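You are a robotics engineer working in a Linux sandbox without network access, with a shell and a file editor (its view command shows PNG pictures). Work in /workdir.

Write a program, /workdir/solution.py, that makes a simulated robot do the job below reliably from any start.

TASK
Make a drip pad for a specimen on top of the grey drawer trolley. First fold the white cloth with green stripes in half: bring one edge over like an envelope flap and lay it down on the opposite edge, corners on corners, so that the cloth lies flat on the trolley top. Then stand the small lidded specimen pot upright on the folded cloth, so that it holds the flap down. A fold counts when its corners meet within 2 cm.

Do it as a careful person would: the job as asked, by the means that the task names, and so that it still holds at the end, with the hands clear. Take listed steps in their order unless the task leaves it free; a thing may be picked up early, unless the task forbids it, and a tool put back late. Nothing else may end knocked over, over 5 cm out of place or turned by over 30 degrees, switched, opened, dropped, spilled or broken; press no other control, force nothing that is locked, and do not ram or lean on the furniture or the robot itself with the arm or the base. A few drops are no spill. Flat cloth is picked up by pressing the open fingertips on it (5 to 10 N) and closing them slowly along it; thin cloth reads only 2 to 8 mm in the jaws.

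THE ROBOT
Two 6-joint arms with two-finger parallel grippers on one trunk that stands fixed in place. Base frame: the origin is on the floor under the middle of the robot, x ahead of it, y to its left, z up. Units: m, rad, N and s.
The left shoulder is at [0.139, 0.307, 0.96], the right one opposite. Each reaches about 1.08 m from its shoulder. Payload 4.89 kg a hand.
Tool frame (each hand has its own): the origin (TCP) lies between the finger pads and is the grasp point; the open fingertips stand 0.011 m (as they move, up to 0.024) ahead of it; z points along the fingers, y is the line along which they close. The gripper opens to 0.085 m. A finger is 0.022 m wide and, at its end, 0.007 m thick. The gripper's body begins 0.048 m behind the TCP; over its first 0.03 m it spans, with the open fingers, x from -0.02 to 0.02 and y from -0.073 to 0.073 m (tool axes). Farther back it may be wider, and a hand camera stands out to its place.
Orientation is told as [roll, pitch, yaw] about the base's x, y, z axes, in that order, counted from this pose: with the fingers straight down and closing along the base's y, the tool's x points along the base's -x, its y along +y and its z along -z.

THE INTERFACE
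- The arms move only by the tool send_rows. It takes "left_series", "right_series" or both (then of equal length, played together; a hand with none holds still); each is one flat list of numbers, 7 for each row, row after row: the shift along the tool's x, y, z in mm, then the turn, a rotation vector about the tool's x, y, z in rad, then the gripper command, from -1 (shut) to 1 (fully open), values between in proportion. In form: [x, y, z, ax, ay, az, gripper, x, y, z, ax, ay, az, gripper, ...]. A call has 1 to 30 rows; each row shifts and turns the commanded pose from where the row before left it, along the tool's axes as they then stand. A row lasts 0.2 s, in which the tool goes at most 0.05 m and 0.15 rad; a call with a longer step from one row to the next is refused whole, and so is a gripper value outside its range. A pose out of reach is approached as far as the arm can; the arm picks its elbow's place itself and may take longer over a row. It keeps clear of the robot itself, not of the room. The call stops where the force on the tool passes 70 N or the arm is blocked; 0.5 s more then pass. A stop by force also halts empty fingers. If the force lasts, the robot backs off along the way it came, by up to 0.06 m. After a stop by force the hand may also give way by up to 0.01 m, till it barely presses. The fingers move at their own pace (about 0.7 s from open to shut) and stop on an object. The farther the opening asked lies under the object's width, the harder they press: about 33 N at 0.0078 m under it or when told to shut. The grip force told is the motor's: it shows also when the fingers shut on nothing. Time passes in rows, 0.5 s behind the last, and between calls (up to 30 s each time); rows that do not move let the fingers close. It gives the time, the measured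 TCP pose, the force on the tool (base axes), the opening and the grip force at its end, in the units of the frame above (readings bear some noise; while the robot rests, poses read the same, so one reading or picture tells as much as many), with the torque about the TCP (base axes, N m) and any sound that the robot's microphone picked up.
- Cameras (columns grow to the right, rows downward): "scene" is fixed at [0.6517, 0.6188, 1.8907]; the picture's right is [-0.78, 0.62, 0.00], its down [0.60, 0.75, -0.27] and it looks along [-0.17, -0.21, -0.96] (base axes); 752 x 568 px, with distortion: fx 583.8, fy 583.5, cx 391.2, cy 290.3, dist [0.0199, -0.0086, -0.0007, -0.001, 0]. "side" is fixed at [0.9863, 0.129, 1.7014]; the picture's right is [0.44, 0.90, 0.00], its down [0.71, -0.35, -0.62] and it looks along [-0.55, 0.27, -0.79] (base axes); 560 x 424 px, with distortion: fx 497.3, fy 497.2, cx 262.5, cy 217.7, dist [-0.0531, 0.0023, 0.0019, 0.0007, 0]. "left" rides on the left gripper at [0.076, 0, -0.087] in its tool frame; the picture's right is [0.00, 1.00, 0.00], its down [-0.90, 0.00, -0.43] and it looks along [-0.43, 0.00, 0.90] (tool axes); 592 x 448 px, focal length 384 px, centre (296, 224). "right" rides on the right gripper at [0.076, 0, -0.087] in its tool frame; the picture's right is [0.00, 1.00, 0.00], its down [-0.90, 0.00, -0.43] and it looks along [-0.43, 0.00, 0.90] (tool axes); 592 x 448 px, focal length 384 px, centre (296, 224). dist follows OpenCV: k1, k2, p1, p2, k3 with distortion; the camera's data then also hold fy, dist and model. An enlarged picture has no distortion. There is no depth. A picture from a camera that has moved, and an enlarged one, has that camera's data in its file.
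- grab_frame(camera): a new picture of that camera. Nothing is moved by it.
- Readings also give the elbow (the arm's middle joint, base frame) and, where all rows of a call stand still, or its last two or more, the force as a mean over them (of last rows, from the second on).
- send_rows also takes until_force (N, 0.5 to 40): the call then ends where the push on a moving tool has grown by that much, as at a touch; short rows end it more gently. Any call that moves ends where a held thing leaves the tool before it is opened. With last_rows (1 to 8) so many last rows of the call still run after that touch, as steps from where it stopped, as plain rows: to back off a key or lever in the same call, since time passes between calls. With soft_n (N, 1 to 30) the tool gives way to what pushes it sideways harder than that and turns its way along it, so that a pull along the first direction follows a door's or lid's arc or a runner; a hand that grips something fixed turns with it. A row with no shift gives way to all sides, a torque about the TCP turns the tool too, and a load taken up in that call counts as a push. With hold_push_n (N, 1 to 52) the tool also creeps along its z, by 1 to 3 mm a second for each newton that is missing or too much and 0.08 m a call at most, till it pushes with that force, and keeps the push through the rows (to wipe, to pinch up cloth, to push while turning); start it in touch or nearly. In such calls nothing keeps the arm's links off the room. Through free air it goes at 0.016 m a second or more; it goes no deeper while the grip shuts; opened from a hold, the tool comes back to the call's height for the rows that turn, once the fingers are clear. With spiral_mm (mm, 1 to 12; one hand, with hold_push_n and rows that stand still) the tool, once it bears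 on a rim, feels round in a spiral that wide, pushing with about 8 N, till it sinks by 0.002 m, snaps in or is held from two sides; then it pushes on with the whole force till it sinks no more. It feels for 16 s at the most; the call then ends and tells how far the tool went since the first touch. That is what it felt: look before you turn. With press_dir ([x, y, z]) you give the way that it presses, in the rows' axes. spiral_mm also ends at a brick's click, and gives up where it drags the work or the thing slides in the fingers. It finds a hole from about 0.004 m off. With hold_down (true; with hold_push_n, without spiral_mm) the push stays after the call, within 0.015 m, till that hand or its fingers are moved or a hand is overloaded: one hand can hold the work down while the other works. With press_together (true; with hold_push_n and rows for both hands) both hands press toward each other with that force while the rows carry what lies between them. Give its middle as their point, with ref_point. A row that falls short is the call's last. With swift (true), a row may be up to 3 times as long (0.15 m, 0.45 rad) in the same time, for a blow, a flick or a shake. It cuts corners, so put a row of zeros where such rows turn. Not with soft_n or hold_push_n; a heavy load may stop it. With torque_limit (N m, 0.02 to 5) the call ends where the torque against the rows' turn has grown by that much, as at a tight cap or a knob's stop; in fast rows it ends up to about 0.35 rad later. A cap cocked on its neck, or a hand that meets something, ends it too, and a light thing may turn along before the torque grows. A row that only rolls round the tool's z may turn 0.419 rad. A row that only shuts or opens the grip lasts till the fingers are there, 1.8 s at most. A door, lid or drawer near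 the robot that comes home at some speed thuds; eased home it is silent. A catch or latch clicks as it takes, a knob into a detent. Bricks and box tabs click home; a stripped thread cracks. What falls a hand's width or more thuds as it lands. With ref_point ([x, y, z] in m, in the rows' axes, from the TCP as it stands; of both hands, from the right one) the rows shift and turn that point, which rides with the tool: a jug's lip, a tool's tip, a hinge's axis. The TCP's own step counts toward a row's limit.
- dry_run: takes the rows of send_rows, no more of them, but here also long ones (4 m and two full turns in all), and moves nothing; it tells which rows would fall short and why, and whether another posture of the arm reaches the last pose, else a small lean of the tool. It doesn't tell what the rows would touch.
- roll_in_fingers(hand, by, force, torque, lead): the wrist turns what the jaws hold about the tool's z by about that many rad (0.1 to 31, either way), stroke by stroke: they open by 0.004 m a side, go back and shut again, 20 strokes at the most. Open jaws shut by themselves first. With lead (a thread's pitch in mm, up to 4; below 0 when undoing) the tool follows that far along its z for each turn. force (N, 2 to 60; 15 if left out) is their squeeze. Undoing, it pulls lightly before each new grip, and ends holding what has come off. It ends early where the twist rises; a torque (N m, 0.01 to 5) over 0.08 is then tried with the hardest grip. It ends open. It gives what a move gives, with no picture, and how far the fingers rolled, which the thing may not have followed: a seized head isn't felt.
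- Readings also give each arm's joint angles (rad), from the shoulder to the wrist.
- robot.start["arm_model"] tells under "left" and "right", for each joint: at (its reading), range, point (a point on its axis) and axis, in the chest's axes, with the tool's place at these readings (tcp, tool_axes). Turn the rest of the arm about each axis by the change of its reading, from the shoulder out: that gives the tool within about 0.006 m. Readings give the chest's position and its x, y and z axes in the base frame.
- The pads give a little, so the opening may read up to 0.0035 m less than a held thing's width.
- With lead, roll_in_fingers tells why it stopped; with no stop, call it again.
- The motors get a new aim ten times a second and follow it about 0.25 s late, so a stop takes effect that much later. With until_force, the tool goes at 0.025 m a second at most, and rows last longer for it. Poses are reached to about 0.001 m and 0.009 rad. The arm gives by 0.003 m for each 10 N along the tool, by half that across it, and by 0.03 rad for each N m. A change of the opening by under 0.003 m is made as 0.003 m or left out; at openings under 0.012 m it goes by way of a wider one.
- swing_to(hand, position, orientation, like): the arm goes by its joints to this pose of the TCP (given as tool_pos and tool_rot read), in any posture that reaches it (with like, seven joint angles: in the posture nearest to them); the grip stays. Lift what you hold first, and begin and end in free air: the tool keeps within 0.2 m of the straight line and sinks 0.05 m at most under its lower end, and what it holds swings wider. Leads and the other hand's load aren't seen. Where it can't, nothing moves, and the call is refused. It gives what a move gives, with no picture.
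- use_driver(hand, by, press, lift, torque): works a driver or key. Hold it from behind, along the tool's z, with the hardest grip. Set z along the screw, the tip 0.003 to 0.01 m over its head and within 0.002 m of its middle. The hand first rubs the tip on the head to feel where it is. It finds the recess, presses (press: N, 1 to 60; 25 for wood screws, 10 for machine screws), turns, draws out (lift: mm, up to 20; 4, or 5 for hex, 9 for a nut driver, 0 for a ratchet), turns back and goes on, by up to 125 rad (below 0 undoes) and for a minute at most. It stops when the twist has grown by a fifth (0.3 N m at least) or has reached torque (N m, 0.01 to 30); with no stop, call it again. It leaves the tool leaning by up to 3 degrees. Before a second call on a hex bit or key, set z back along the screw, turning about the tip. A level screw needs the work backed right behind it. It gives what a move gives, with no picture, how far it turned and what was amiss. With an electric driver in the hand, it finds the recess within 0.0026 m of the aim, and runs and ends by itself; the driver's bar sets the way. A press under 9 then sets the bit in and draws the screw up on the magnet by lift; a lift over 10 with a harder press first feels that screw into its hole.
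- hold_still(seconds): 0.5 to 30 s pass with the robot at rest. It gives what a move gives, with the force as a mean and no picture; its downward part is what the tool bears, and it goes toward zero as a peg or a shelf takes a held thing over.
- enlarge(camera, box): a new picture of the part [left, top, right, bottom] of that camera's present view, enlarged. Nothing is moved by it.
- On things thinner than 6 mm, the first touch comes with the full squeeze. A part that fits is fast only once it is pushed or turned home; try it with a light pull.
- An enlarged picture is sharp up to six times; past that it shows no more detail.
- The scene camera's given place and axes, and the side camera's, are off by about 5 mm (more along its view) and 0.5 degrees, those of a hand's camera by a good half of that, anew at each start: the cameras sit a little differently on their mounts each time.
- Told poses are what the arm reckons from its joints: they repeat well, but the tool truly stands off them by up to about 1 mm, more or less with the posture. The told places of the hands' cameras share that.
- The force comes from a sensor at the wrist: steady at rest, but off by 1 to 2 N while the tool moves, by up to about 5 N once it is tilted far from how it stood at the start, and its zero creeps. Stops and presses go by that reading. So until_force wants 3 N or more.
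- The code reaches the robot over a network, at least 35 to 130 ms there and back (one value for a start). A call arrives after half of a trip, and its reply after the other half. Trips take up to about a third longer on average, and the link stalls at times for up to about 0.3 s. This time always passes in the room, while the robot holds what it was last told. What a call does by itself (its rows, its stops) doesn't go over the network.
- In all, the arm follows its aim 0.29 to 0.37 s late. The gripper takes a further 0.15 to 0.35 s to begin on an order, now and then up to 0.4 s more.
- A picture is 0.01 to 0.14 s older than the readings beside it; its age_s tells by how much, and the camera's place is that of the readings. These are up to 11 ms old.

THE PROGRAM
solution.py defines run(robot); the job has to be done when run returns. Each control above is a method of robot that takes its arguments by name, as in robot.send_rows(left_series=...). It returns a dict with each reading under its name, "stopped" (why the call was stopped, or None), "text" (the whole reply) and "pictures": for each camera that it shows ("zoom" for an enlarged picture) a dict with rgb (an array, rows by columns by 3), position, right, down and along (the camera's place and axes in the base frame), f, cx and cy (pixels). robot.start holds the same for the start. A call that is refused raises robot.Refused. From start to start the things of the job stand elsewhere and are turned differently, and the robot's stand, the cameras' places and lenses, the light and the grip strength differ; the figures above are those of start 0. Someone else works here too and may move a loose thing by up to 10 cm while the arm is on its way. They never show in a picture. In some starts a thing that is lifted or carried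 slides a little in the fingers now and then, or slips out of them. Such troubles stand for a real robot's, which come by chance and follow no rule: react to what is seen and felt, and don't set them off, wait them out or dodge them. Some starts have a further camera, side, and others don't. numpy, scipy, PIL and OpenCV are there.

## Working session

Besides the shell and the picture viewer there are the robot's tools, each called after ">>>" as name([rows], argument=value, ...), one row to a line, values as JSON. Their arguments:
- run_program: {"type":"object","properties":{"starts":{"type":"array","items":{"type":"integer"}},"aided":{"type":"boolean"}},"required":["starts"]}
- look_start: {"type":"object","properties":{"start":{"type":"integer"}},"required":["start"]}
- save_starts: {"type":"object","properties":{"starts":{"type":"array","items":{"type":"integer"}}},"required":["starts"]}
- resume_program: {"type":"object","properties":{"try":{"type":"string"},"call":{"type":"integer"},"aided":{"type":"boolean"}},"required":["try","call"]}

Start 0 reads:
clock: 0.0
left_tool_pos: [0.4454, 0.5236, 1.104]
left_tool_rot: [-0.002, 0.0, 0.0]
left_ft_force: [0.0, 0.0, 0.0]
left_ft_torque: [0.0, 0.0, 0.0]
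left_gripper_width: 0.0852
left_grasp_force: 0.0
left_joint angles: [-0.606, -0.274, 0.0, 1.904, 1.628, 1.571, -0.606]
left_elbow: [-0.031, 0.349, 1.369]
right_tool_pos: [0.4735, 0.0263, 1.1074]
right_tool_rot: [0.0, 0.0, 0.0]
right_ft_force: [0.0, 0.0, 0.0]
right_ft_torque: [0.0, 0.0, 0.0]
right_gripper_width: 0.0852
right_grasp_force: 0.0
right_joint angles: [0.602, 0.243, 0.0, 1.388, 1.63, 1.571, 0.602]
right_elbow: [0.1401, -0.3559, 1.3731]
chest position: [-0.0001, -0.0001, 0.9602]
chest axes: [[1.0, -0.0002, 0.0], [0.0002, 1.0, 0.0], [0.0, 0.0, 1.0]]
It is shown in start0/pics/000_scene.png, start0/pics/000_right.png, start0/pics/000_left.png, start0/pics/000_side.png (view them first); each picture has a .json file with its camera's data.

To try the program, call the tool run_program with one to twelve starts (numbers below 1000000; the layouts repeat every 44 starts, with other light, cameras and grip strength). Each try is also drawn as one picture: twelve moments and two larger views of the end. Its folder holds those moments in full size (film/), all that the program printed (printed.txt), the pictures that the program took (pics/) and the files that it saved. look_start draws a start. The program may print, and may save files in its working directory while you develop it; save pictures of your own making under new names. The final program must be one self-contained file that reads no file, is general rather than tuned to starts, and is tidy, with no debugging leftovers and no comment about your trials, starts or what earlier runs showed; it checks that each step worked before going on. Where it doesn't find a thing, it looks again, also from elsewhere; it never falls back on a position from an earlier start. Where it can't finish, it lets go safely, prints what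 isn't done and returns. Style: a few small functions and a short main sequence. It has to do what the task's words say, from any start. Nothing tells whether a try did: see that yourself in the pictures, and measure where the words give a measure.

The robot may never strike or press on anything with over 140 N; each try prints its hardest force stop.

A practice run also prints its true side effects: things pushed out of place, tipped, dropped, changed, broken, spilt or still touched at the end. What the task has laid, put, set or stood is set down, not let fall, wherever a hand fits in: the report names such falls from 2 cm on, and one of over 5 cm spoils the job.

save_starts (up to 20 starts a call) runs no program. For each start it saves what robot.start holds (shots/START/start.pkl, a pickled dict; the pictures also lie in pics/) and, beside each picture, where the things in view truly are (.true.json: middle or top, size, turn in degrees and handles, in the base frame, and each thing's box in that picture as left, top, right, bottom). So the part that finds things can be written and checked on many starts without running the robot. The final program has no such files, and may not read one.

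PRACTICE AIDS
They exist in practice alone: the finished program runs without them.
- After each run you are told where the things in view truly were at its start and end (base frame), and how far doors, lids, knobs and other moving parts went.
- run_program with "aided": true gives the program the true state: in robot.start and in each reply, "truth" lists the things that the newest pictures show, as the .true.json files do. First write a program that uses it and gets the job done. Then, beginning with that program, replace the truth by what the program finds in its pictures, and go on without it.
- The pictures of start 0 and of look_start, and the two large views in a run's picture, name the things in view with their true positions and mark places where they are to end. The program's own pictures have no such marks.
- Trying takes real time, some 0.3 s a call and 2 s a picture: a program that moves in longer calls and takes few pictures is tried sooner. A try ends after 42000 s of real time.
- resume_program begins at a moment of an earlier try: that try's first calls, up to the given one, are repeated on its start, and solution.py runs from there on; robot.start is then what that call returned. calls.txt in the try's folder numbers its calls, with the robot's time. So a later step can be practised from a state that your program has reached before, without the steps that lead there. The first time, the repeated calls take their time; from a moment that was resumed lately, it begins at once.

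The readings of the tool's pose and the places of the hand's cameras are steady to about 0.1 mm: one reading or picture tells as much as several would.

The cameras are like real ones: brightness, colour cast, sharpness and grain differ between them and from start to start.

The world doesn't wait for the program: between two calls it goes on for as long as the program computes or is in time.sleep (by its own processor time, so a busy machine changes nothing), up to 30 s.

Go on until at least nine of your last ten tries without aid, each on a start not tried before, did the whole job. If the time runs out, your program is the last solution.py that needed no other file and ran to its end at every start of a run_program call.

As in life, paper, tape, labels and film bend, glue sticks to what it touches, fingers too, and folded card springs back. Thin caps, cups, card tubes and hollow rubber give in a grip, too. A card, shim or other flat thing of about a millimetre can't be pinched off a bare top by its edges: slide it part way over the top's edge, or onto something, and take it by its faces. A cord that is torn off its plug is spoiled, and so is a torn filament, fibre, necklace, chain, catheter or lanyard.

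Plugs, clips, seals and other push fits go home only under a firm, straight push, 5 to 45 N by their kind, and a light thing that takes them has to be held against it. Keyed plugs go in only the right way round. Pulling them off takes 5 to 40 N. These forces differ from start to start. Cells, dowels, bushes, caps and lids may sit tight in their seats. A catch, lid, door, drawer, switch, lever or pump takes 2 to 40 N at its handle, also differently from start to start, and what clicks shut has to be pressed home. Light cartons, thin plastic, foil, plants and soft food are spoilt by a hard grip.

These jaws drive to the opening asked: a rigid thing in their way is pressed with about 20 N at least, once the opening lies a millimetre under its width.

```bash
cd /workdir; ls -laR . | head -50; cat start0/pics/*.json; nproc; python3 --version; python3 -c "import cv2, scipy, numpy; print(cv2.__version__, scipy.__version__, numpy.__version__)"
```

```text
.:
total 16
drwxr-xr-x  4 agent agent 4096 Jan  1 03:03 .
drwxr-xr-x 22 root  root  4096 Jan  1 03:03 ..
drwxr-xr-x  2 agent agent 4096 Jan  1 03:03 pics
drwxr-xr-x  3 agent agent 4096 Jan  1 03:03 start0

./pics:
total 8
drwxr-xr-x 2 agent agent 4096 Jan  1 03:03 .
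drwxr-xr-x 4 agent agent 4096 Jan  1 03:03 ..

./start0:
total 12
drwxr-xr-x 3 agent agent 4096 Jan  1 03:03 .
drwxr-xr-x 4 agent agent 4096 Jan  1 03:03 ..
drwxr-xr-x 2 agent agent 4096 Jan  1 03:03 pics

./start0/pics:
total 1672
drwxr-xr-x 2 agent agent   4096 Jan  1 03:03 .
drwxr-xr-x 3 agent agent   4096 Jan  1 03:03 ..
-rw-r--r-- 1 agent agent    193 Jan  1  1970 000_left.json
-rw-r--r-- 1 agent agent 334504 Jan  1  1970 000_left.png
-rw-r--r-- 1 agent agent    196 Jan  1  1970 000_right.json
-rw-r--r-- 1 agent agent 401282 Jan  1  1970 000_right.png
-rw-r--r-- 1 agent agent    277 Jan  1  1970 000_scene.json
-rw-r--r-- 1 agent agent 631979 Jan  1  1970 000_scene.png
-rw-r--r-- 1 agent agent    274 Jan  1  1970 000_side.json
-rw-r--r-- 1 agent agent 315334 Jan  1  1970 000_side.png
{"position": [0.3693, 0.523, 1.1912], "right": [-0.0005, 1.0, -0.0012], "down": [0.903, 0.001, 0.4296], "along": [0.4296, -0.0009, -0.903], "f": 383.9, "cx": 296.0, "cy": 224.0, "age_s": 0.035}{"position": [0.3975, 0.0266, 1.1943], "right": [-0.0001, 1.0, -0.0002], "down": [0.9027, 0.0002, 0.4302], "along": [0.4302, -0.0002, -0.9027], "f": 383.9, "cx": 296.0, "cy": 224.0, "age_s": 0.04}{"position": [0.6517, 0.6188, 1.8907], "right": [-0.7823, 0.6229, 0.0], "down": [0.5993, 0.7527, -0.2726], "along": [-0.1698, -0.2132, -0.9621], "f": 583.8, "cx": 391.2, "cy": 290.3, "fy": 583.5, "dist": [0.0199, -0.0086, -0.0007, -0.001, 0], "model": "radial", "age_s": 0.052}{"position": [0.9863, 0.129, 1.7014], "right": [0.4407, 0.8976, 0.0], "down": [0.7075, -0.3474, -0.6155], "along": [-0.5525, 0.2712, -0.7882], "f": 497.3, "cx": 262.5, "cy": 217.7, "fy": 497.2, "dist": [-0.0531, 0.0023, 0.0019, 0.0007, 0], "model": "radial", "age_s": 0.034}2
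Python 3.13.15
4.12.0 1.16.1 2.3.5
```

View /workdir/start0/pics/000_scene.png

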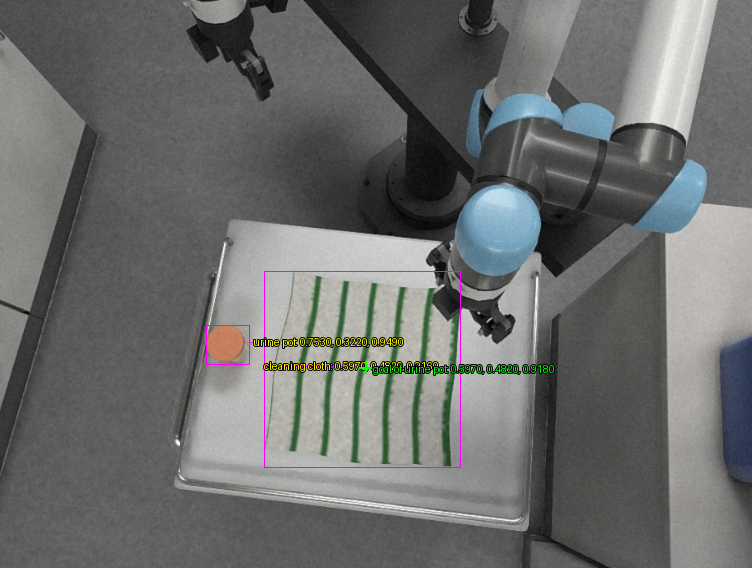

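View /workdir/start0/pics/000_right.png

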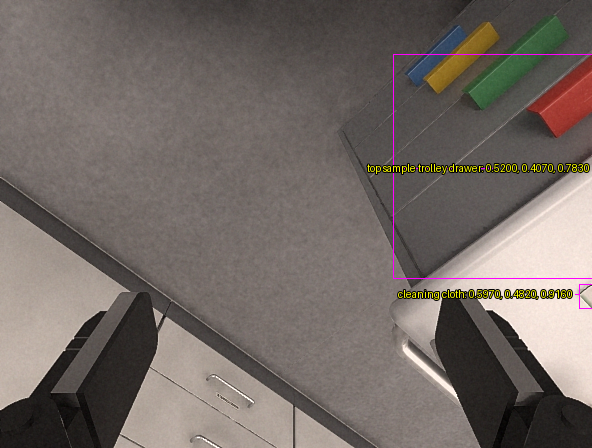

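View /workdir/start0/pics/000_left.png

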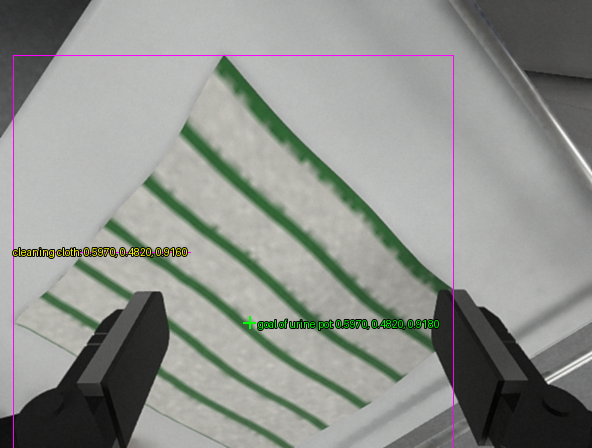

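View /workdir/start0/pics/000_side.png

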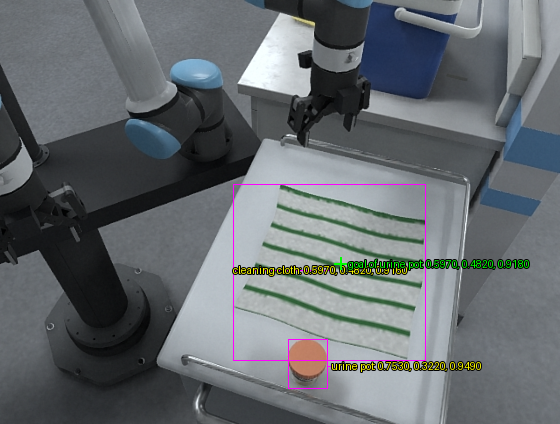

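>>> save_starts(starts=[0,1,2,3,4,5,6,7,8,9,10,11,12,13,14,15,16,17,18,19])

```text
shots/0: start.pkl, pics/000_scene.true.json, pics/000_right.true.json, pics/000_left.true.json, pics/000_side.true.json
shots/1: start.pkl, pics/000_scene.true.json, pics/000_right.true.json, pics/000_left.true.json, pics/000_side.true.json
shots/2: start.pkl, pics/000_scene.true.json, pics/000_right.true.json, pics/000_left.true.json, pics/000_side.true.json
shots/3: start.pkl, pics/000_scene.true.json, pics/000_right.true.json, pics/000_left.true.json, pics/000_side.true.json
shots/4: start.pkl, pics/000_scene.true.json, pics/000_right.true.json, pics/000_left.true.json, pics/000_side.true.json
shots/5: start.pkl, pics/000_scene.true.json, pics/000_right.true.json, pics/000_left.true.json, pics/000_side.true.json
shots/6: start.pkl, pics/000_scene.true.json, pics/000_right.true.json, pics/000_left.true.json, pics/000_side.true.json
shots/7: start.pkl, pics/000_scene.true.json, pics/000_right.true.json, pics/000_left.true.json, pics/000_side.true.json
shots/8: start.pkl, pics/000_scene.true.json, pics/000_right.true.json, pics/000_left.true.json, pics/000_side.true.json
shots/9: start.pkl, pics/000_scene.true.json, pics/000_right.true.json, pics/000_left.true.json, pics/000_side.true.json
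shots/10: start.pkl, pics/000_scene.true.json, pics/000_right.true.json, pics/000_left.true.json, pics/000_side.true.json
shots/11: start.pkl, pics/000_scene.true.json, pics/000_right.true.json, pics/000_left.true.json, pics/000_side.true.json
shots/12: start.pkl, pics/000_scene.true.json, pics/000_right.true.json, pics/000_left.true.json, pics/000_side.true.json
shots/13: start.pkl, pics/000_scene.true.json, pics/000_right.true.json, pics/000_left.true.json, pics/000_side.true.json
shots/14: start.pkl, pics/000_scene.true.json, pics/000_right.true.json, pics/000_left.true.json, pics/000_side.true.json
shots/15: start.pkl, pics/000_scene.true.json, pics/000_right.true.json, pics/000_left.true.json, pics/000_side.true.json
shots/16: start.pkl, pics/000_scene.true.json, pics/000_right.true.json, pics/000_left.true.json, pics/000_side.true.json
shots/17: start.pkl, pics/000_scene.true.json, pics/000_right.true.json, pics/000_left.true.json, pics/000_side.true.json
shots/18: start.pkl, pics/000_scene.true.json, pics/000_right.true.json, pics/000_left.true.json, pics/000_side.true.json
shots/19: start.pkl, pics/000_scene.true.json, pics/000_right.true.json, pics/000_left.true.json, pics/000_side.true.json
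```

```bash
cd /workdir; ls shots/0 shots/0/pics; cat shots/0/pics/000_scene.true.json; echo; cat shots/0/pics/000_left.true.json; echo; python3 -c "
import pickle
d=pickle.load(open('shots/0/start.pkl','rb'))
for k,v in d.items():
    if k=='pictures':
        for c,p in v.items(): print(c,{a:(b.shape if a=='rgb' else b) for a,b in p.items()})
    else: print(k,repr(v))
"
```

```text
shots/0:
pics
start.pkl

shots/0/pics:
000_left.json
000_left.png
000_left.true.json
000_right.json
000_right.png
000_right.true.json
000_scene.json
000_scene.png
000_scene.true.json
000_side.json
000_side.png
000_side.true.json
{"time_s": 0.0, "things": [{"name": "cleaning cloth", "centre": [0.597, 0.482, 0.916], "corners": [[0.588, 0.693, 0.917], [0.375, 0.476, 0.917], [0.594, 0.269, 0.918], [0.808, 0.485, 0.917]], "top_z": 0.918, "own_corners": [[0.375, 0.476, 0.917], [0.594, 0.269, 0.918], [0.808, 0.485, 0.917], [0.588, 0.693, 0.917]], "lies_open": 1.0, "box": [264, 271, 460, 467]}, {"name": "sample trolley top", "top": [0.595, 0.482, 0.915], "size": [0.522, 0.41], "yaw": -45.0}, {"name": "urine pot", "centre": [0.753, 0.322, 0.949], "size": [0.058, 0.058, 0.069], "yaw": 45.0, "tilt": 0, "foot_top_z": [0.915, 0.984], "box": [206, 325, 249, 364]}, {"name": "top sample trolley drawer", "centre": [0.52, 0.407, 0.783], "handles": [[0.416, 0.303, 0.802]], "moves": "slides", "axis": [-0.71, -0.71, 0.0], "now": 0.0, "shut_open": [0.0, 0.355]}]}
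{"time_s": 0.0, "things": [{"name": "cleaning cloth", "centre": [0.597, 0.482, 0.916], "corners": [[0.588, 0.693, 0.917], [0.375, 0.476, 0.917], [0.594, 0.269, 0.918], [0.808, 0.485, 0.917]], "top_z": 0.918, "own_corners": [[0.375, 0.476, 0.917], [0.594, 0.269, 0.918], [0.808, 0.485, 0.917], [0.588, 0.693, 0.917]], "lies_open": 1.0, "box": [13, 55, 453, 448]}, {"name": "sample trolley top", "top": [0.595, 0.482, 0.915], "size": [0.522, 0.41], "yaw": -45.0}, {"name": "urine pot", "centre": [0.753, 0.322, 0.949], "size": [0.058, 0.058, 0.069], "yaw": 45.0, "tilt": 0, "foot_top_z": [0.915, 0.984]}, {"name": "top sample trolley drawer", "centre": [0.52, 0.407, 0.783], "handles": [[0.416, 0.303, 0.802]], "moves": "slides", "axis": [-0.71, -0.71, 0.0], "now": 0.0, "shut_open": [0.0, 0.355]}]}
stopped None
text 'clock: 0.0\nleft_tool_pos: [0.4454, 0.5236, 1.104]\nleft_tool_rot: [-0.002, 0.0, 0.0]\nleft_ft_force: [0.0, 0.0, 0.0]\nleft_ft_torque: [0.0, 0.0, 0.0]\nleft_gripper_width: 0.0852\nleft_grasp_force: 0.0\nleft_joint angles: [-0.606, -0.274, 0.0, 1.904, 1.628, 1.571, -0.606]\nleft_elbow: [-0.031, 0.349, 1.369]\nright_tool_pos: [0.4735, 0.0263, 1.1074]\nright_tool_rot: [0.0, 0.0, 0.0]\nright_ft_force: [0.0, 0.0, 0.0]\nright_ft_torque: [0.0, 0.0, 0.0]\nright_gripper_width: 0.0852\nright_grasp_force: 0.0\nright_joint angles: [0.602, 0.243, 0.0, 1.388, 1.63, 1.571, 0.602]\nright_elbow: [0.1401, -0.3559, 1.3731]\nchest position: [-0.0001, -0.0001, 0.9602]\nchest axes: [[1.0, -0.0002, 0.0], [0.0002, 1.0, 0.0], [0.0, 0.0, 1.0]]'
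clock 0.0
left_tool_pos [0.4454, 0.5236, 1.104]
left_tool_rot [-0.002, 0.0, 0.0]
left_ft_force [0.0, 0.0, 0.0]
left_ft_torque [0.0, 0.0, 0.0]
left_gripper_width 0.0852
left_grasp_force 0.0
left_joint angles [-0.606, -0.274, 0.0, 1.904, 1.628, 1.571, -0.606]
left_elbow [-0.031, 0.349, 1.369]
right_tool_pos [0.4735, 0.0263, 1.1074]
right_tool_rot [0.0, 0.0, 0.0]
right_ft_force [0.0, 0.0, 0.0]
right_ft_torque [0.0, 0.0, 0.0]
right_gripper_width 0.0852
right_grasp_force 0.0
right_joint angles [0.602, 0.243, 0.0, 1.388, 1.63, 1.571, 0.602]
right_elbow [0.1401, -0.3559, 1.3731]
chest position [-0.0001, -0.0001, 0.9602]
chest axes [[1.0, -0.0002, 0.0], [0.0002, 1.0, 0.0], [0.0, 0.0, 1.0]]
scene {'position': array([0.6517, 0.6188, 1.8907]), 'right': array([-0.7823,  0.6229,  0.    ]), 'down': array([ 0.5993,  0.7527, -0.2726]), 'along': array([-0.1698, -0.2132, -0.9621]), 'f': 583.8, 'cx': 391.2, 'cy': 290.3, 'fy': 583.5, 'dist': array([ 0.0199, -0.0086, -0.0007, -0.001 ,  0.    ]), 'model': 'radial', 'age_s': 0.052, 'rgb': (568, 752, 3)}
right {'position': array([0.3975, 0.0266, 1.1943]), 'right': array([-1.e-04,  1.e+00, -2.e-04]), 'down': array([9.027e-01, 2.000e-04, 4.302e-01]), 'along': array([ 4.302e-01, -2.000e-04, -9.027e-01]), 'f': 383.9, 'cx': 296.0, 'cy': 224.0, 'age_s': 0.04, 'rgb': (448, 592, 3)}
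left {'position': array([0.3693, 0.523 , 1.1912]), 'right': array([-5.0e-04,  1.0e+00, -1.2e-03]), 'down': array([0.903 , 0.001 , 0.4296]), 'along': array([ 4.296e-01, -9.000e-04, -9.030e-01]), 'f': 383.9, 'cx': 296.0, 'cy': 224.0, 'age_s': 0.035, 'rgb': (448, 592, 3)}
side {'position': array([0.9863, 0.129 , 1.7014]), 'right': array([0.4407, 0.8976, 0.    ]), 'down': array([ 0.7075, -0.3474, -0.6155]), 'along': array([-0.5525,  0.2712, -0.7882]), 'f': 497.3, 'cx': 262.5, 'cy': 217.7, 'fy': 497.2, 'dist': array([-0.0531,  0.0023,  0.0019,  0.0007,  0.    ]), 'model': 'radial', 'age_s': 0.034, 'rgb': (424, 560, 3)}
arm_model {'left': {'at': [-0.6058, -0.27454, 0.0, 1.90381, 1.62804, 1.5701, -0.60563], 'range': [[-2.96706, 2.96706], [-1.65806, 1.95477], [0.0, 0.0], [0.03491, 2.86234], [-1.15192, 4.76475], [-2.96706, 2.96706], [-3.05433, 3.05433]], 'point': [[0.06, 0.42, 0.0], [0.1386, 0.3066, 0.0], [0.1386, 0.3066, 0.0], [-0.0307, 0.3486, 0.4091], [0.291, 0.5714, 0.3862], [0.3633, 0.467, 0.3862], [0.4454, 0.5238, 0.286]], 'axis': [[0.0, 0.0, -1.0], [-0.5694, 0.8221, 0.0], [0.0, 0.0, 0.0], [-0.5694, 0.8221, 0.0], [0.5694, -0.8221, 0.0], [0.8221, 0.5694, -0.0013], [0.0006, 0.0013, 1.0]], 'slides': [False, False, False, False, False, False, False], 'tcp': [0.4453, 0.5237, 0.144], 'tool_axes': [[-1.0, 0.0, 0.0006], [0.0, 1.0, -0.0013], [-0.0006, -0.0013, -1.0]]}, 'right': {'at': [0.60161, 0.24295, 0.0, 1.38684, 1.62961, 1.57097, 0.60214], 'range': [[-2.96706, 2.96706], [-1.65806, 1.95477], [0.0, 0.0], [0.03491, 2.86234], [-1.15192, 4.76475], [-2.96706, 2.96706], [-3.05433, 3.05433]], 'point': [[0.06, -0.42, 0.0], [-0.0181, -0.3062, 0.0], [-0.0181, -0.3062, 0.0], [0.1403, -0.3564, 0.4125], [0.463, -0.1349, 0.3894], [0.3911, -0.0302, 0.3894], [0.4735, 0.0264, 0.2894]], 'axis': [[0.0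, 0.0, 1.0], [-0.566, 0.8244, 0.0], [0.0, 0.0, 0.0], [-0.566, 0.8244, 0.0], [0.566, -0.8244, 0.0], [-0.8244, -0.566, 0.0002], [-0.0001, -0.0002, -1.0]], 'slides': [False, False, False, False, False, False, False], 'tcp': [0.4735, 0.0264, 0.1473], 'tool_axes': [[-1.0, 0.0006, 0.0001], [0.0006, 1.0, -0.0002], [-0.0001, -0.0002, -1.0]]}}
```

>>> save_starts(starts=[20,21,22,23,24,25,26,27,28,29,30,31,32,33,34,35,36,37,38,39])

```text
shots/20: start.pkl, pics/000_scene.true.json, pics/000_right.true.json, pics/000_left.true.json, pics/000_side.true.json
shots/21: start.pkl, pics/000_scene.true.json, pics/000_right.true.json, pics/000_left.true.json, pics/000_side.true.json
shots/22: start.pkl, pics/000_scene.true.json, pics/000_right.true.json, pics/000_left.true.json, pics/000_side.true.json
shots/23: start.pkl, pics/000_scene.true.json, pics/000_right.true.json, pics/000_left.true.json, pics/000_side.true.json
shots/24: start.pkl, pics/000_scene.true.json, pics/000_right.true.json, pics/000_left.true.json, pics/000_side.true.json
shots/25: start.pkl, pics/000_scene.true.json, pics/000_right.true.json, pics/000_left.true.json, pics/000_side.true.json
shots/26: start.pkl, pics/000_scene.true.json, pics/000_right.true.json, pics/000_left.true.json, pics/000_side.true.json
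shots/27: start.pkl, pics/000_scene.true.json, pics/000_right.true.json, pics/000_left.true.json, pics/000_side.true.json
shots/28: start.pkl, pics/000_scene.true.json, pics/000_right.true.json, pics/000_left.true.json, pics/000_side.true.json
shots/29: start.pkl, pics/000_scene.true.json, pics/000_right.true.json, pics/000_left.true.json, pics/000_side.true.json
shots/30: start.pkl, pics/000_scene.true.json, pics/000_right.true.json, pics/000_left.true.json, pics/000_side.true.json
shots/31: start.pkl, pics/000_scene.true.json, pics/000_right.true.json, pics/000_left.true.json, pics/000_side.true.json
shots/32: start.pkl, pics/000_scene.true.json, pics/000_right.true.json, pics/000_left.true.json, pics/000_side.true.json
shots/33: start.pkl, pics/000_scene.true.json, pics/000_right.true.json, pics/000_left.true.json, pics/000_side.true.json
shots/34: start.pkl, pics/000_scene.true.json, pics/000_right.true.json, pics/000_left.true.json, pics/000_side.true.json
shots/35: start.pkl, pics/000_scene.true.json, pics/000_right.true.json, pics/000_left.true.json, pics/000_side.true.json
shots/36: start.pkl, pics/000_scene.true.json, pics/000_right.true.json, pics/000_left.true.json, pics/000_side.true.json
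shots/37: start.pkl, pics/000_scene.true.json, pics/000_right.true.json, pics/000_left.true.json, pics/000_side.true.json
shots/38: start.pkl, pics/000_scene.true.json, pics/000_right.true.json, pics/000_left.true.json, pics/000_side.true.json
shots/39: start.pkl, pics/000_scene.true.json, pics/000_right.true.json, pics/000_left.true.json, pics/000_side.true.json
```

>>> save_starts(starts=[40,41,42,43])

```text
shots/40: start.pkl, pics/000_scene.true.json, pics/000_right.true.json, pics/000_left.true.json, pics/000_side.true.json
shots/41: start.pkl, pics/000_scene.true.json, pics/000_right.true.json, pics/000_left.true.json, pics/000_side.true.json
shots/42: start.pkl, pics/000_scene.true.json, pics/000_right.true.json, pics/000_left.true.json, pics/000_side.true.json
shots/43: start.pkl, pics/000_scene.true.json, pics/000_right.true.json, pics/000_left.true.json, pics/000_side.true.json
```

```bash
cd /workdir; mkdir -p dev; cat > dev/summ.py <<'E'
import pickle, json, numpy as np, glob
from PIL import Image, ImageDraw
for s in range(44):
    d=pickle.load(open(f'shots/{s}/start.pkl','rb'))
    T={}
    for f in glob.glob(f'shots/{s}/pics/*.true.json'):
        for t in json.load(open(f))['things']: T.setdefault(t['name'],t)
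    c=[t for n,t in T.items() if 'cloth' in n][0]; oc=np.array(c['own_corners'])
    L=[round(float(np.linalg.norm(oc[i]-oc[(i+1)%4])),3) for i in range(4)]
    e=oc[1]-oc[0]
    tr=[t for n,t in T.items() if 'top' in t and 'trolley' in n][0]; p=[t for n,t in T.items() if 'pot' in n][0]
    print(s,list(d['pictures']) [3:],'cl',c['centre'],L,round(np.degrees(np.arctan2(e[1],e[0]))),'tr',tr['top'],tr['size'],tr['yaw'],'pot',p['centre'],p['size'][1:], 'L',d['left_tool_pos'],'R',d['right_tool_pos'],[n for n in T if n not in('cleaning cloth','sample trolley top','urine pot','top sample trolley drawer')])
for k in range(4):
    W=Image.new('RGB',(4*480,3*362))
    for i in range(12):
        s=k*12+i
        if s>=44: break
        im=Image.fromarray(pickle.load(open(f'shots/{s}/start.pkl','rb'))['pictures']['scene']['rgb']).resize((480,362))
        ImageDraw.Draw(im).text((5,5),str(s),fill=(255,255,0))
        W.paste(im,((i%4)*480,(i//4)*362))
    W.save(f'dev/m{k}.png')
E
python3 dev/summ.py
```

```text
0 ['side'] cl [0.597, 0.482, 0.916] [0.301, 0.304, 0.303, 0.304] -43 tr [0.595, 0.482, 0.915] [0.522, 0.41] -45.0 pot [0.753, 0.322, 0.949] [0.058, 0.069] L [0.4454, 0.5236, 1.104] R [0.4735, 0.0263, 1.1074] []
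1 ['side'] cl [0.763, -0.091, 0.916] [0.302, 0.303, 0.302, 0.304] -88 tr [0.762, -0.09, 0.915] [0.522, 0.41] -90.0 pot [0.76, -0.315, 0.949] [0.058, 0.069] L [0.544, 0.1342, 1.1325] R [0.5122, -0.3089, 1.1533] []
2 ['side'] cl [0.949, -0.026, 0.916] [0.302, 0.303, 0.302, 0.304] -88 tr [0.948, -0.025, 0.915] [0.522, 0.41] -90.0 pot [0.946, -0.25, 0.949] [0.058, 0.069] L [0.463, 0.1034, 1.1761] R [0.5678, -0.3181, 1.1207] []
3 ['side'] cl [0.763, -0.028, 0.916] [0.302, 0.303, 0.302, 0.304] -88 tr [0.762, -0.027, 0.915] [0.522, 0.41] -90.0 pot [0.76, -0.252, 0.949] [0.058, 0.069] L [0.4565, 0.128, 1.1778] R [0.4827, -0.2853, 1.1479] []
4 ['side'] cl [0.948, 0.024, 0.916] [0.302, 0.303, 0.302, 0.304] -88 tr [0.947, 0.025, 0.915] [0.522, 0.41] -90.0 pot [0.945, -0.2, 0.949] [0.058, 0.069] L [0.5757, 0.2093, 1.1329] R [0.4841, -0.2833, 1.1791] []
5 ['side'] cl [0.878, 0.024, 0.916] [0.302, 0.303, 0.302, 0.304] -88 tr [0.877, 0.025, 0.915] [0.522, 0.41] -90.0 pot [0.875, -0.2, 0.949] [0.058, 0.069] L [0.6442, 0.2787, 1.1123] R [0.6065, -0.2475, 1.1319] ['cool box lid', 'cool box']
6 ['side'] cl [0.921, 0.024, 0.916] [0.302, 0.303, 0.302, 0.304] -88 tr [0.92, 0.025, 0.915] [0.522, 0.41] -90.0 pot [0.918, -0.2, 0.949] [0.058, 0.069] L [0.5146, 0.2218, 1.1021] R [0.5028, -0.2482, 1.1764] []
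7 ['side'] cl [0.763, 0.098, 0.916] [0.302, 0.303, 0.302, 0.304] -88 tr [0.762, 0.099, 0.915] [0.522, 0.41] -90.0 pot [0.76, -0.126, 0.949] [0.058, 0.069] L [0.6201, 0.3199, 1.1538] R [0.5696, -0.2606, 1.0996] ['cool box lid', 'cool box', 'cool box handle']
8 ['side'] cl [0.786, -0.026, 0.916] [0.302, 0.303, 0.302, 0.304] -88 tr [0.785, -0.025, 0.915] [0.522, 0.41] -90.0 pot [0.783, -0.25, 0.949] [0.058, 0.069] L [0.5276, 0.1907, 1.1266] R [0.4778, -0.2931, 1.1194] []
9 ['side'] cl [0.757, 0.024, 0.916] [0.302, 0.303, 0.302, 0.304] -88 tr [0.756, 0.025, 0.915] [0.522, 0.41] -90.0 pot [0.754, -0.2, 0.949] [0.058, 0.069] L [0.5077, 0.2373, 1.1772] R [0.5244, -0.1969, 1.1231] []
10 ['side'] cl [0.951, 0.074, 0.916] [0.302, 0.303, 0.302, 0.304] -88 tr [0.95, 0.075, 0.915] [0.522, 0.41] -90.0 pot [0.948, -0.15, 0.949] [0.058, 0.069] L [0.5212, 0.206, 1.143] R [0.5277, -0.1897, 1.1865] []
11 ['side'] cl [0.846, -0.026, 0.916] [0.302, 0.303, 0.302, 0.304] -88 tr [0.845, -0.025, 0.915] [0.522, 0.41] -90.0 pot [0.843, -0.25, 0.949] [0.058, 0.069] L [0.4502, 0.1479, 1.2016] R [0.4817, -0.2873, 1.2005] []
12 ['side'] cl [0.813, 0.076, 0.916] [0.302, 0.303, 0.302, 0.304] -88 tr [0.812, 0.077, 0.915] [0.522, 0.41] -90.0 pot [0.81, -0.148, 0.949] [0.058, 0.069] L [0.5643, 0.2389, 1.1054] R [0.5219, -0.2833, 1.1663] []
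13 ['side'] cl [0.73, 0.024, 0.916] [0.302, 0.303, 0.302, 0.304] -88 tr [0.729, 0.025, 0.915] [0.522, 0.41] -90.0 pot [0.727, -0.2, 0.949] [0.058, 0.069] L [0.5374, 0.1591, 1.1794] R [0.5202, -0.2091, 1.1549] []
14 ['side'] cl [0.881, 0.024, 0.916] [0.302, 0.303, 0.302, 0.304] -88 tr [0.88, 0.025, 0.915] [0.522, 0.41] -90.0 pot [0.878, -0.2, 0.949] [0.058, 0.069] L [0.5191, 0.212, 1.1238] R [0.6126, -0.249, 1.1055] []
15 ['side'] cl [0.933, 0.074, 0.916] [0.302, 0.303, 0.302, 0.304] -88 tr [0.932, 0.075, 0.915] [0.522, 0.41] -90.0 pot [0.93, -0.15, 0.949] [0.058, 0.069] L [0.4972, 0.2594, 1.1388] R [0.5908, -0.3041, 1.1255] []
16 ['side'] cl [0.763, -0.118, 0.916] [0.302, 0.303, 0.302, 0.304] -88 tr [0.762, -0.117, 0.915] [0.522, 0.41] -90.0 pot [0.76, -0.342, 0.949] [0.058, 0.069] L [0.5476, 0.1194, 1.1508] R [0.5067, -0.356, 1.1932] []
17 ['side'] cl [0.906, 0.024, 0.916] [0.302, 0.303, 0.302, 0.304] -88 tr [0.905, 0.025, 0.915] [0.522, 0.41] -90.0 pot [0.903, -0.2, 0.949] [0.058, 0.069] L [0.5414, 0.1457, 1.1212] R [0.5886, -0.2289, 1.103] []
18 ['side'] cl [0.477, -0.672, 0.916] [0.303, 0.303, 0.303, 0.303] -133 tr [0.478, -0.671, 0.915] [0.522, 0.41] -135.0 pot [0.317, -0.829, 0.949] [0.058, 0.069] L [0.3811, -0.0702, 1.1674] R [0.5032, -0.543, 1.1001] []
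19 ['side'] cl [0.875, 0.074, 0.916] [0.302, 0.303, 0.302, 0.304] -88 tr [0.874, 0.075, 0.915] [0.522, 0.41] -90.0 pot [0.872, -0.15, 0.949] [0.058, 0.069] L [0.523, 0.2025, 1.1764] R [0.6022, -0.2627, 1.1175] []
20 ['side'] cl [0.893, 0.074, 0.916] [0.302, 0.303, 0.302, 0.304] -88 tr [0.892, 0.075, 0.915] [0.522, 0.41] -90.0 pot [0.89, -0.15, 0.949] [0.058, 0.069] L [0.5092, 0.2346, 1.1958] R [0.5609, -0.2357, 1.1409] []
21 ['side'] cl [0.885, 0.074, 0.916] [0.302, 0.303, 0.302, 0.304] -88 tr [0.884, 0.075, 0.915] [0.522, 0.41] -90.0 pot [0.882, -0.15, 0.949] [0.058, 0.069] L [0.6245, 0.2744, 1.1407] R [0.5218, -0.2049, 1.1807] []
22 ['side'] cl [0.701, -0.026, 0.916] [0.302, 0.303, 0.302, 0.304] -88 tr [0.7, -0.025, 0.915] [0.522, 0.41] -90.0 pot [0.698, -0.25, 0.949] [0.058, 0.069] L [0.5233, 0.2014, 1.2008] R [0.5917, -0.2865, 1.1752] []
23 ['side'] cl [0.934, -0.124, 0.916] [0.302, 0.303, 0.303, 0.304] 92 tr [0.935, -0.125, 0.915] [0.522, 0.41] 90.0 pot [0.937, 0.1, 0.949] [0.058, 0.069] L [0.542, 0.1428, 1.1664] R [0.5237, -0.2921, 1.1855] []
24 ['side'] cl [0.708, 0.108, 0.916] [0.302, 0.303, 0.303, 0.304] 137 tr [0.709, 0.108, 0.915] [0.522, 0.41] 135.0 pot [0.552, 0.269, 0.949] [0.058, 0.069] L [0.4789, 0.2915, 1.1554] R [0.5264, -0.193, 1.1905] []
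25 ['side'] cl [0.803, 0.062, 0.916] [0.301, 0.304, 0.303, 0.304] 137 tr [0.805, 0.062, 0.915] [0.522, 0.41] 135.0 pot [0.647, 0.223, 0.949] [0.058, 0.069] L [0.5152, 0.2206, 1.1509] R [0.5228, -0.2027, 1.1783] []
26 ['side'] cl [0.763, 0.159, 0.916] [0.302, 0.303, 0.302, 0.304] -88 tr [0.762, 0.16, 0.915] [0.522, 0.41] -90.0 pot [0.76, -0.065, 0.949] [0.058, 0.069] L [0.521, 0.2076, 1.1545] R [0.5199, -0.2098, 1.1353] []
27 ['side'] cl [0.612, 0.024, 0.916] [0.302, 0.303, 0.302, 0.304] -88 tr [0.611, 0.025, 0.915] [0.522, 0.41] -90.0 pot [0.609, -0.2, 0.949] [0.058, 0.069] L [0.5251, 0.1961, 1.1577] R [0.5128, -0.2268, 1.2061] []
28 ['side'] cl [0.836, 0.074, 0.916] [0.302, 0.303, 0.302, 0.304] -88 tr [0.835, 0.075, 0.915] [0.522, 0.41] -90.0 pot [0.833, -0.15, 0.949] [0.058, 0.069] L [0.5058, 0.2408, 1.131] R [0.4505, -0.1486, 1.1965] []
29 ['side'] cl [0.637, -0.076, 0.916] [0.302, 0.303, 0.303, 0.304] 92 tr [0.638, -0.077, 0.915] [0.522, 0.41] 90.0 pot [0.64, 0.148, 0.949] [0.058, 0.069] L [0.539, 0.1537, 1.124] R [0.4767, -0.2949, 1.1325] []
30 ['side'] cl [0.576, 0.024, 0.916] [0.302, 0.303, 0.302, 0.304] -88 tr [0.575, 0.025, 0.915] [0.522, 0.41] -90.0 pot [0.573, -0.2, 0.949] [0.058, 0.069] L [0.4561, 0.131, 1.198] R [0.5152, -0.2206, 1.1197] []
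31 ['side'] cl [0.763, -0.043, 0.916] [0.302, 0.303, 0.302, 0.304] -88 tr [0.762, -0.042, 0.915] [0.522, 0.41] -90.0 pot [0.76, -0.267, 0.949] [0.058, 0.069] L [0.5351, 0.1676, 1.181] R [0.5212, -0.2052, 1.1904] []
32 ['side'] cl [0.646, 0.074, 0.916] [0.302, 0.303, 0.302, 0.304] -88 tr [0.645, 0.075, 0.915] [0.522, 0.41] -90.0 pot [0.643, -0.15, 0.949] [0.058, 0.069] L [0.5133, 0.2259, 1.1848] R [0.5298, -0.1831, 1.1907] []
33 ['side'] cl [0.713, 0.062, 0.916] [0.302, 0.303, 0.302, 0.304] -88 tr [0.712, 0.063, 0.915] [0.522, 0.41] -90.0 pot [0.71, -0.162, 0.949] [0.058, 0.069] L [0.5293, 0.1852, 1.1262] R [0.5349, -0.2846, 1.1274] []
34 ['side'] cl [0.773, 0.074, 0.916] [0.302, 0.303, 0.302, 0.304] -88 tr [0.772, 0.075, 0.915] [0.522, 0.41] -90.0 pot [0.77, -0.15, 0.949] [0.058, 0.069] L [0.5202, 0.2082, 1.2001] R [0.5391, -0.1547, 1.1502] []
35 ['side'] cl [0.763, -0.007, 0.916] [0.302, 0.303, 0.302, 0.304] -88 tr [0.762, -0.006, 0.915] [0.522, 0.41] -90.0 pot [0.76, -0.231, 0.949] [0.058, 0.069] L [0.5318, 0.1779, 1.1677] R [0.5109, -0.2301, 1.1017] []
36 ['side'] cl [0.584, -0.026, 0.916] [0.302, 0.303, 0.302, 0.304] -88 tr [0.583, -0.025, 0.915] [0.522, 0.41] -90.0 pot [0.581, -0.25, 0.949] [0.058, 0.069] L [0.5272, 0.1922, 1.155] R [0.5971, -0.2797, 1.1643] []
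37 ['side'] cl [0.619, -0.001, 0.916] [0.302, 0.303, 0.303, 0.303] 136 tr [0.621, -0.001, 0.915] [0.522, 0.41] 135.0 pot [0.463, 0.159, 0.949] [0.058, 0.069] L [0.5086, 0.2355, 1.1948] R [0.5207, -0.2069, 1.1902] []
38 ['side'] cl [0.629, 0.024, 0.916] [0.302, 0.303, 0.302, 0.304] -88 tr [0.628, 0.025, 0.915] [0.522, 0.41] -90.0 pot [0.626, -0.2, 0.949] [0.058, 0.069] L [0.535, 0.1669, 1.1622] R [0.5357, -0.2811, 1.1474] []
39 ['side'] cl [0.813, -0.015, 0.916] [0.302, 0.303, 0.302, 0.304] -88 tr [0.812, -0.014, 0.915] [0.522, 0.41] -90.0 pot [0.81, -0.239, 0.949] [0.058, 0.069] L [0.5265, 0.1918, 1.121] R [0.5164, -0.2182, 1.1601] []
40 ['side'] cl [0.677, 0.024, 0.916] [0.302, 0.303, 0.302, 0.304] -88 tr [0.676, 0.025, 0.915] [0.522, 0.41] -90.0 pot [0.674, -0.2, 0.949] [0.058, 0.069] L [0.5043, 0.2443, 1.1672] R [0.5545, -0.2455, 1.1824] []
41 ['side'] cl [0.866, 0.074, 0.916] [0.302, 0.303, 0.302, 0.304] -88 tr [0.865, 0.075, 0.915] [0.522, 0.41] -90.0 pot [0.863, -0.15, 0.949] [0.058, 0.069] L [0.4917, 0.2697, 1.1013] R [0.454, -0.1365, 1.1912] []
42 ['side'] cl [0.868, 0.057, 0.916] [0.302, 0.304, 0.303, 0.303] 136 tr [0.87, 0.057, 0.915] [0.522, 0.41] 135.0 pot [0.712, 0.217, 0.949] [0.058, 0.069] L [0.4939, 0.2651, 1.1864] R [0.5825, -0.1919, 1.1541] []
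43 ['side'] cl [0.868, 0.057, 0.916] [0.302, 0.304, 0.303, 0.303] 136 tr [0.87, 0.057, 0.915] [0.522, 0.41] 135.0 pot [0.712, 0.217, 0.949] [0.058, 0.069] L [0.5116, 0.2293, 1.1976] R [0.5024, -0.2479, 1.1623] []
```

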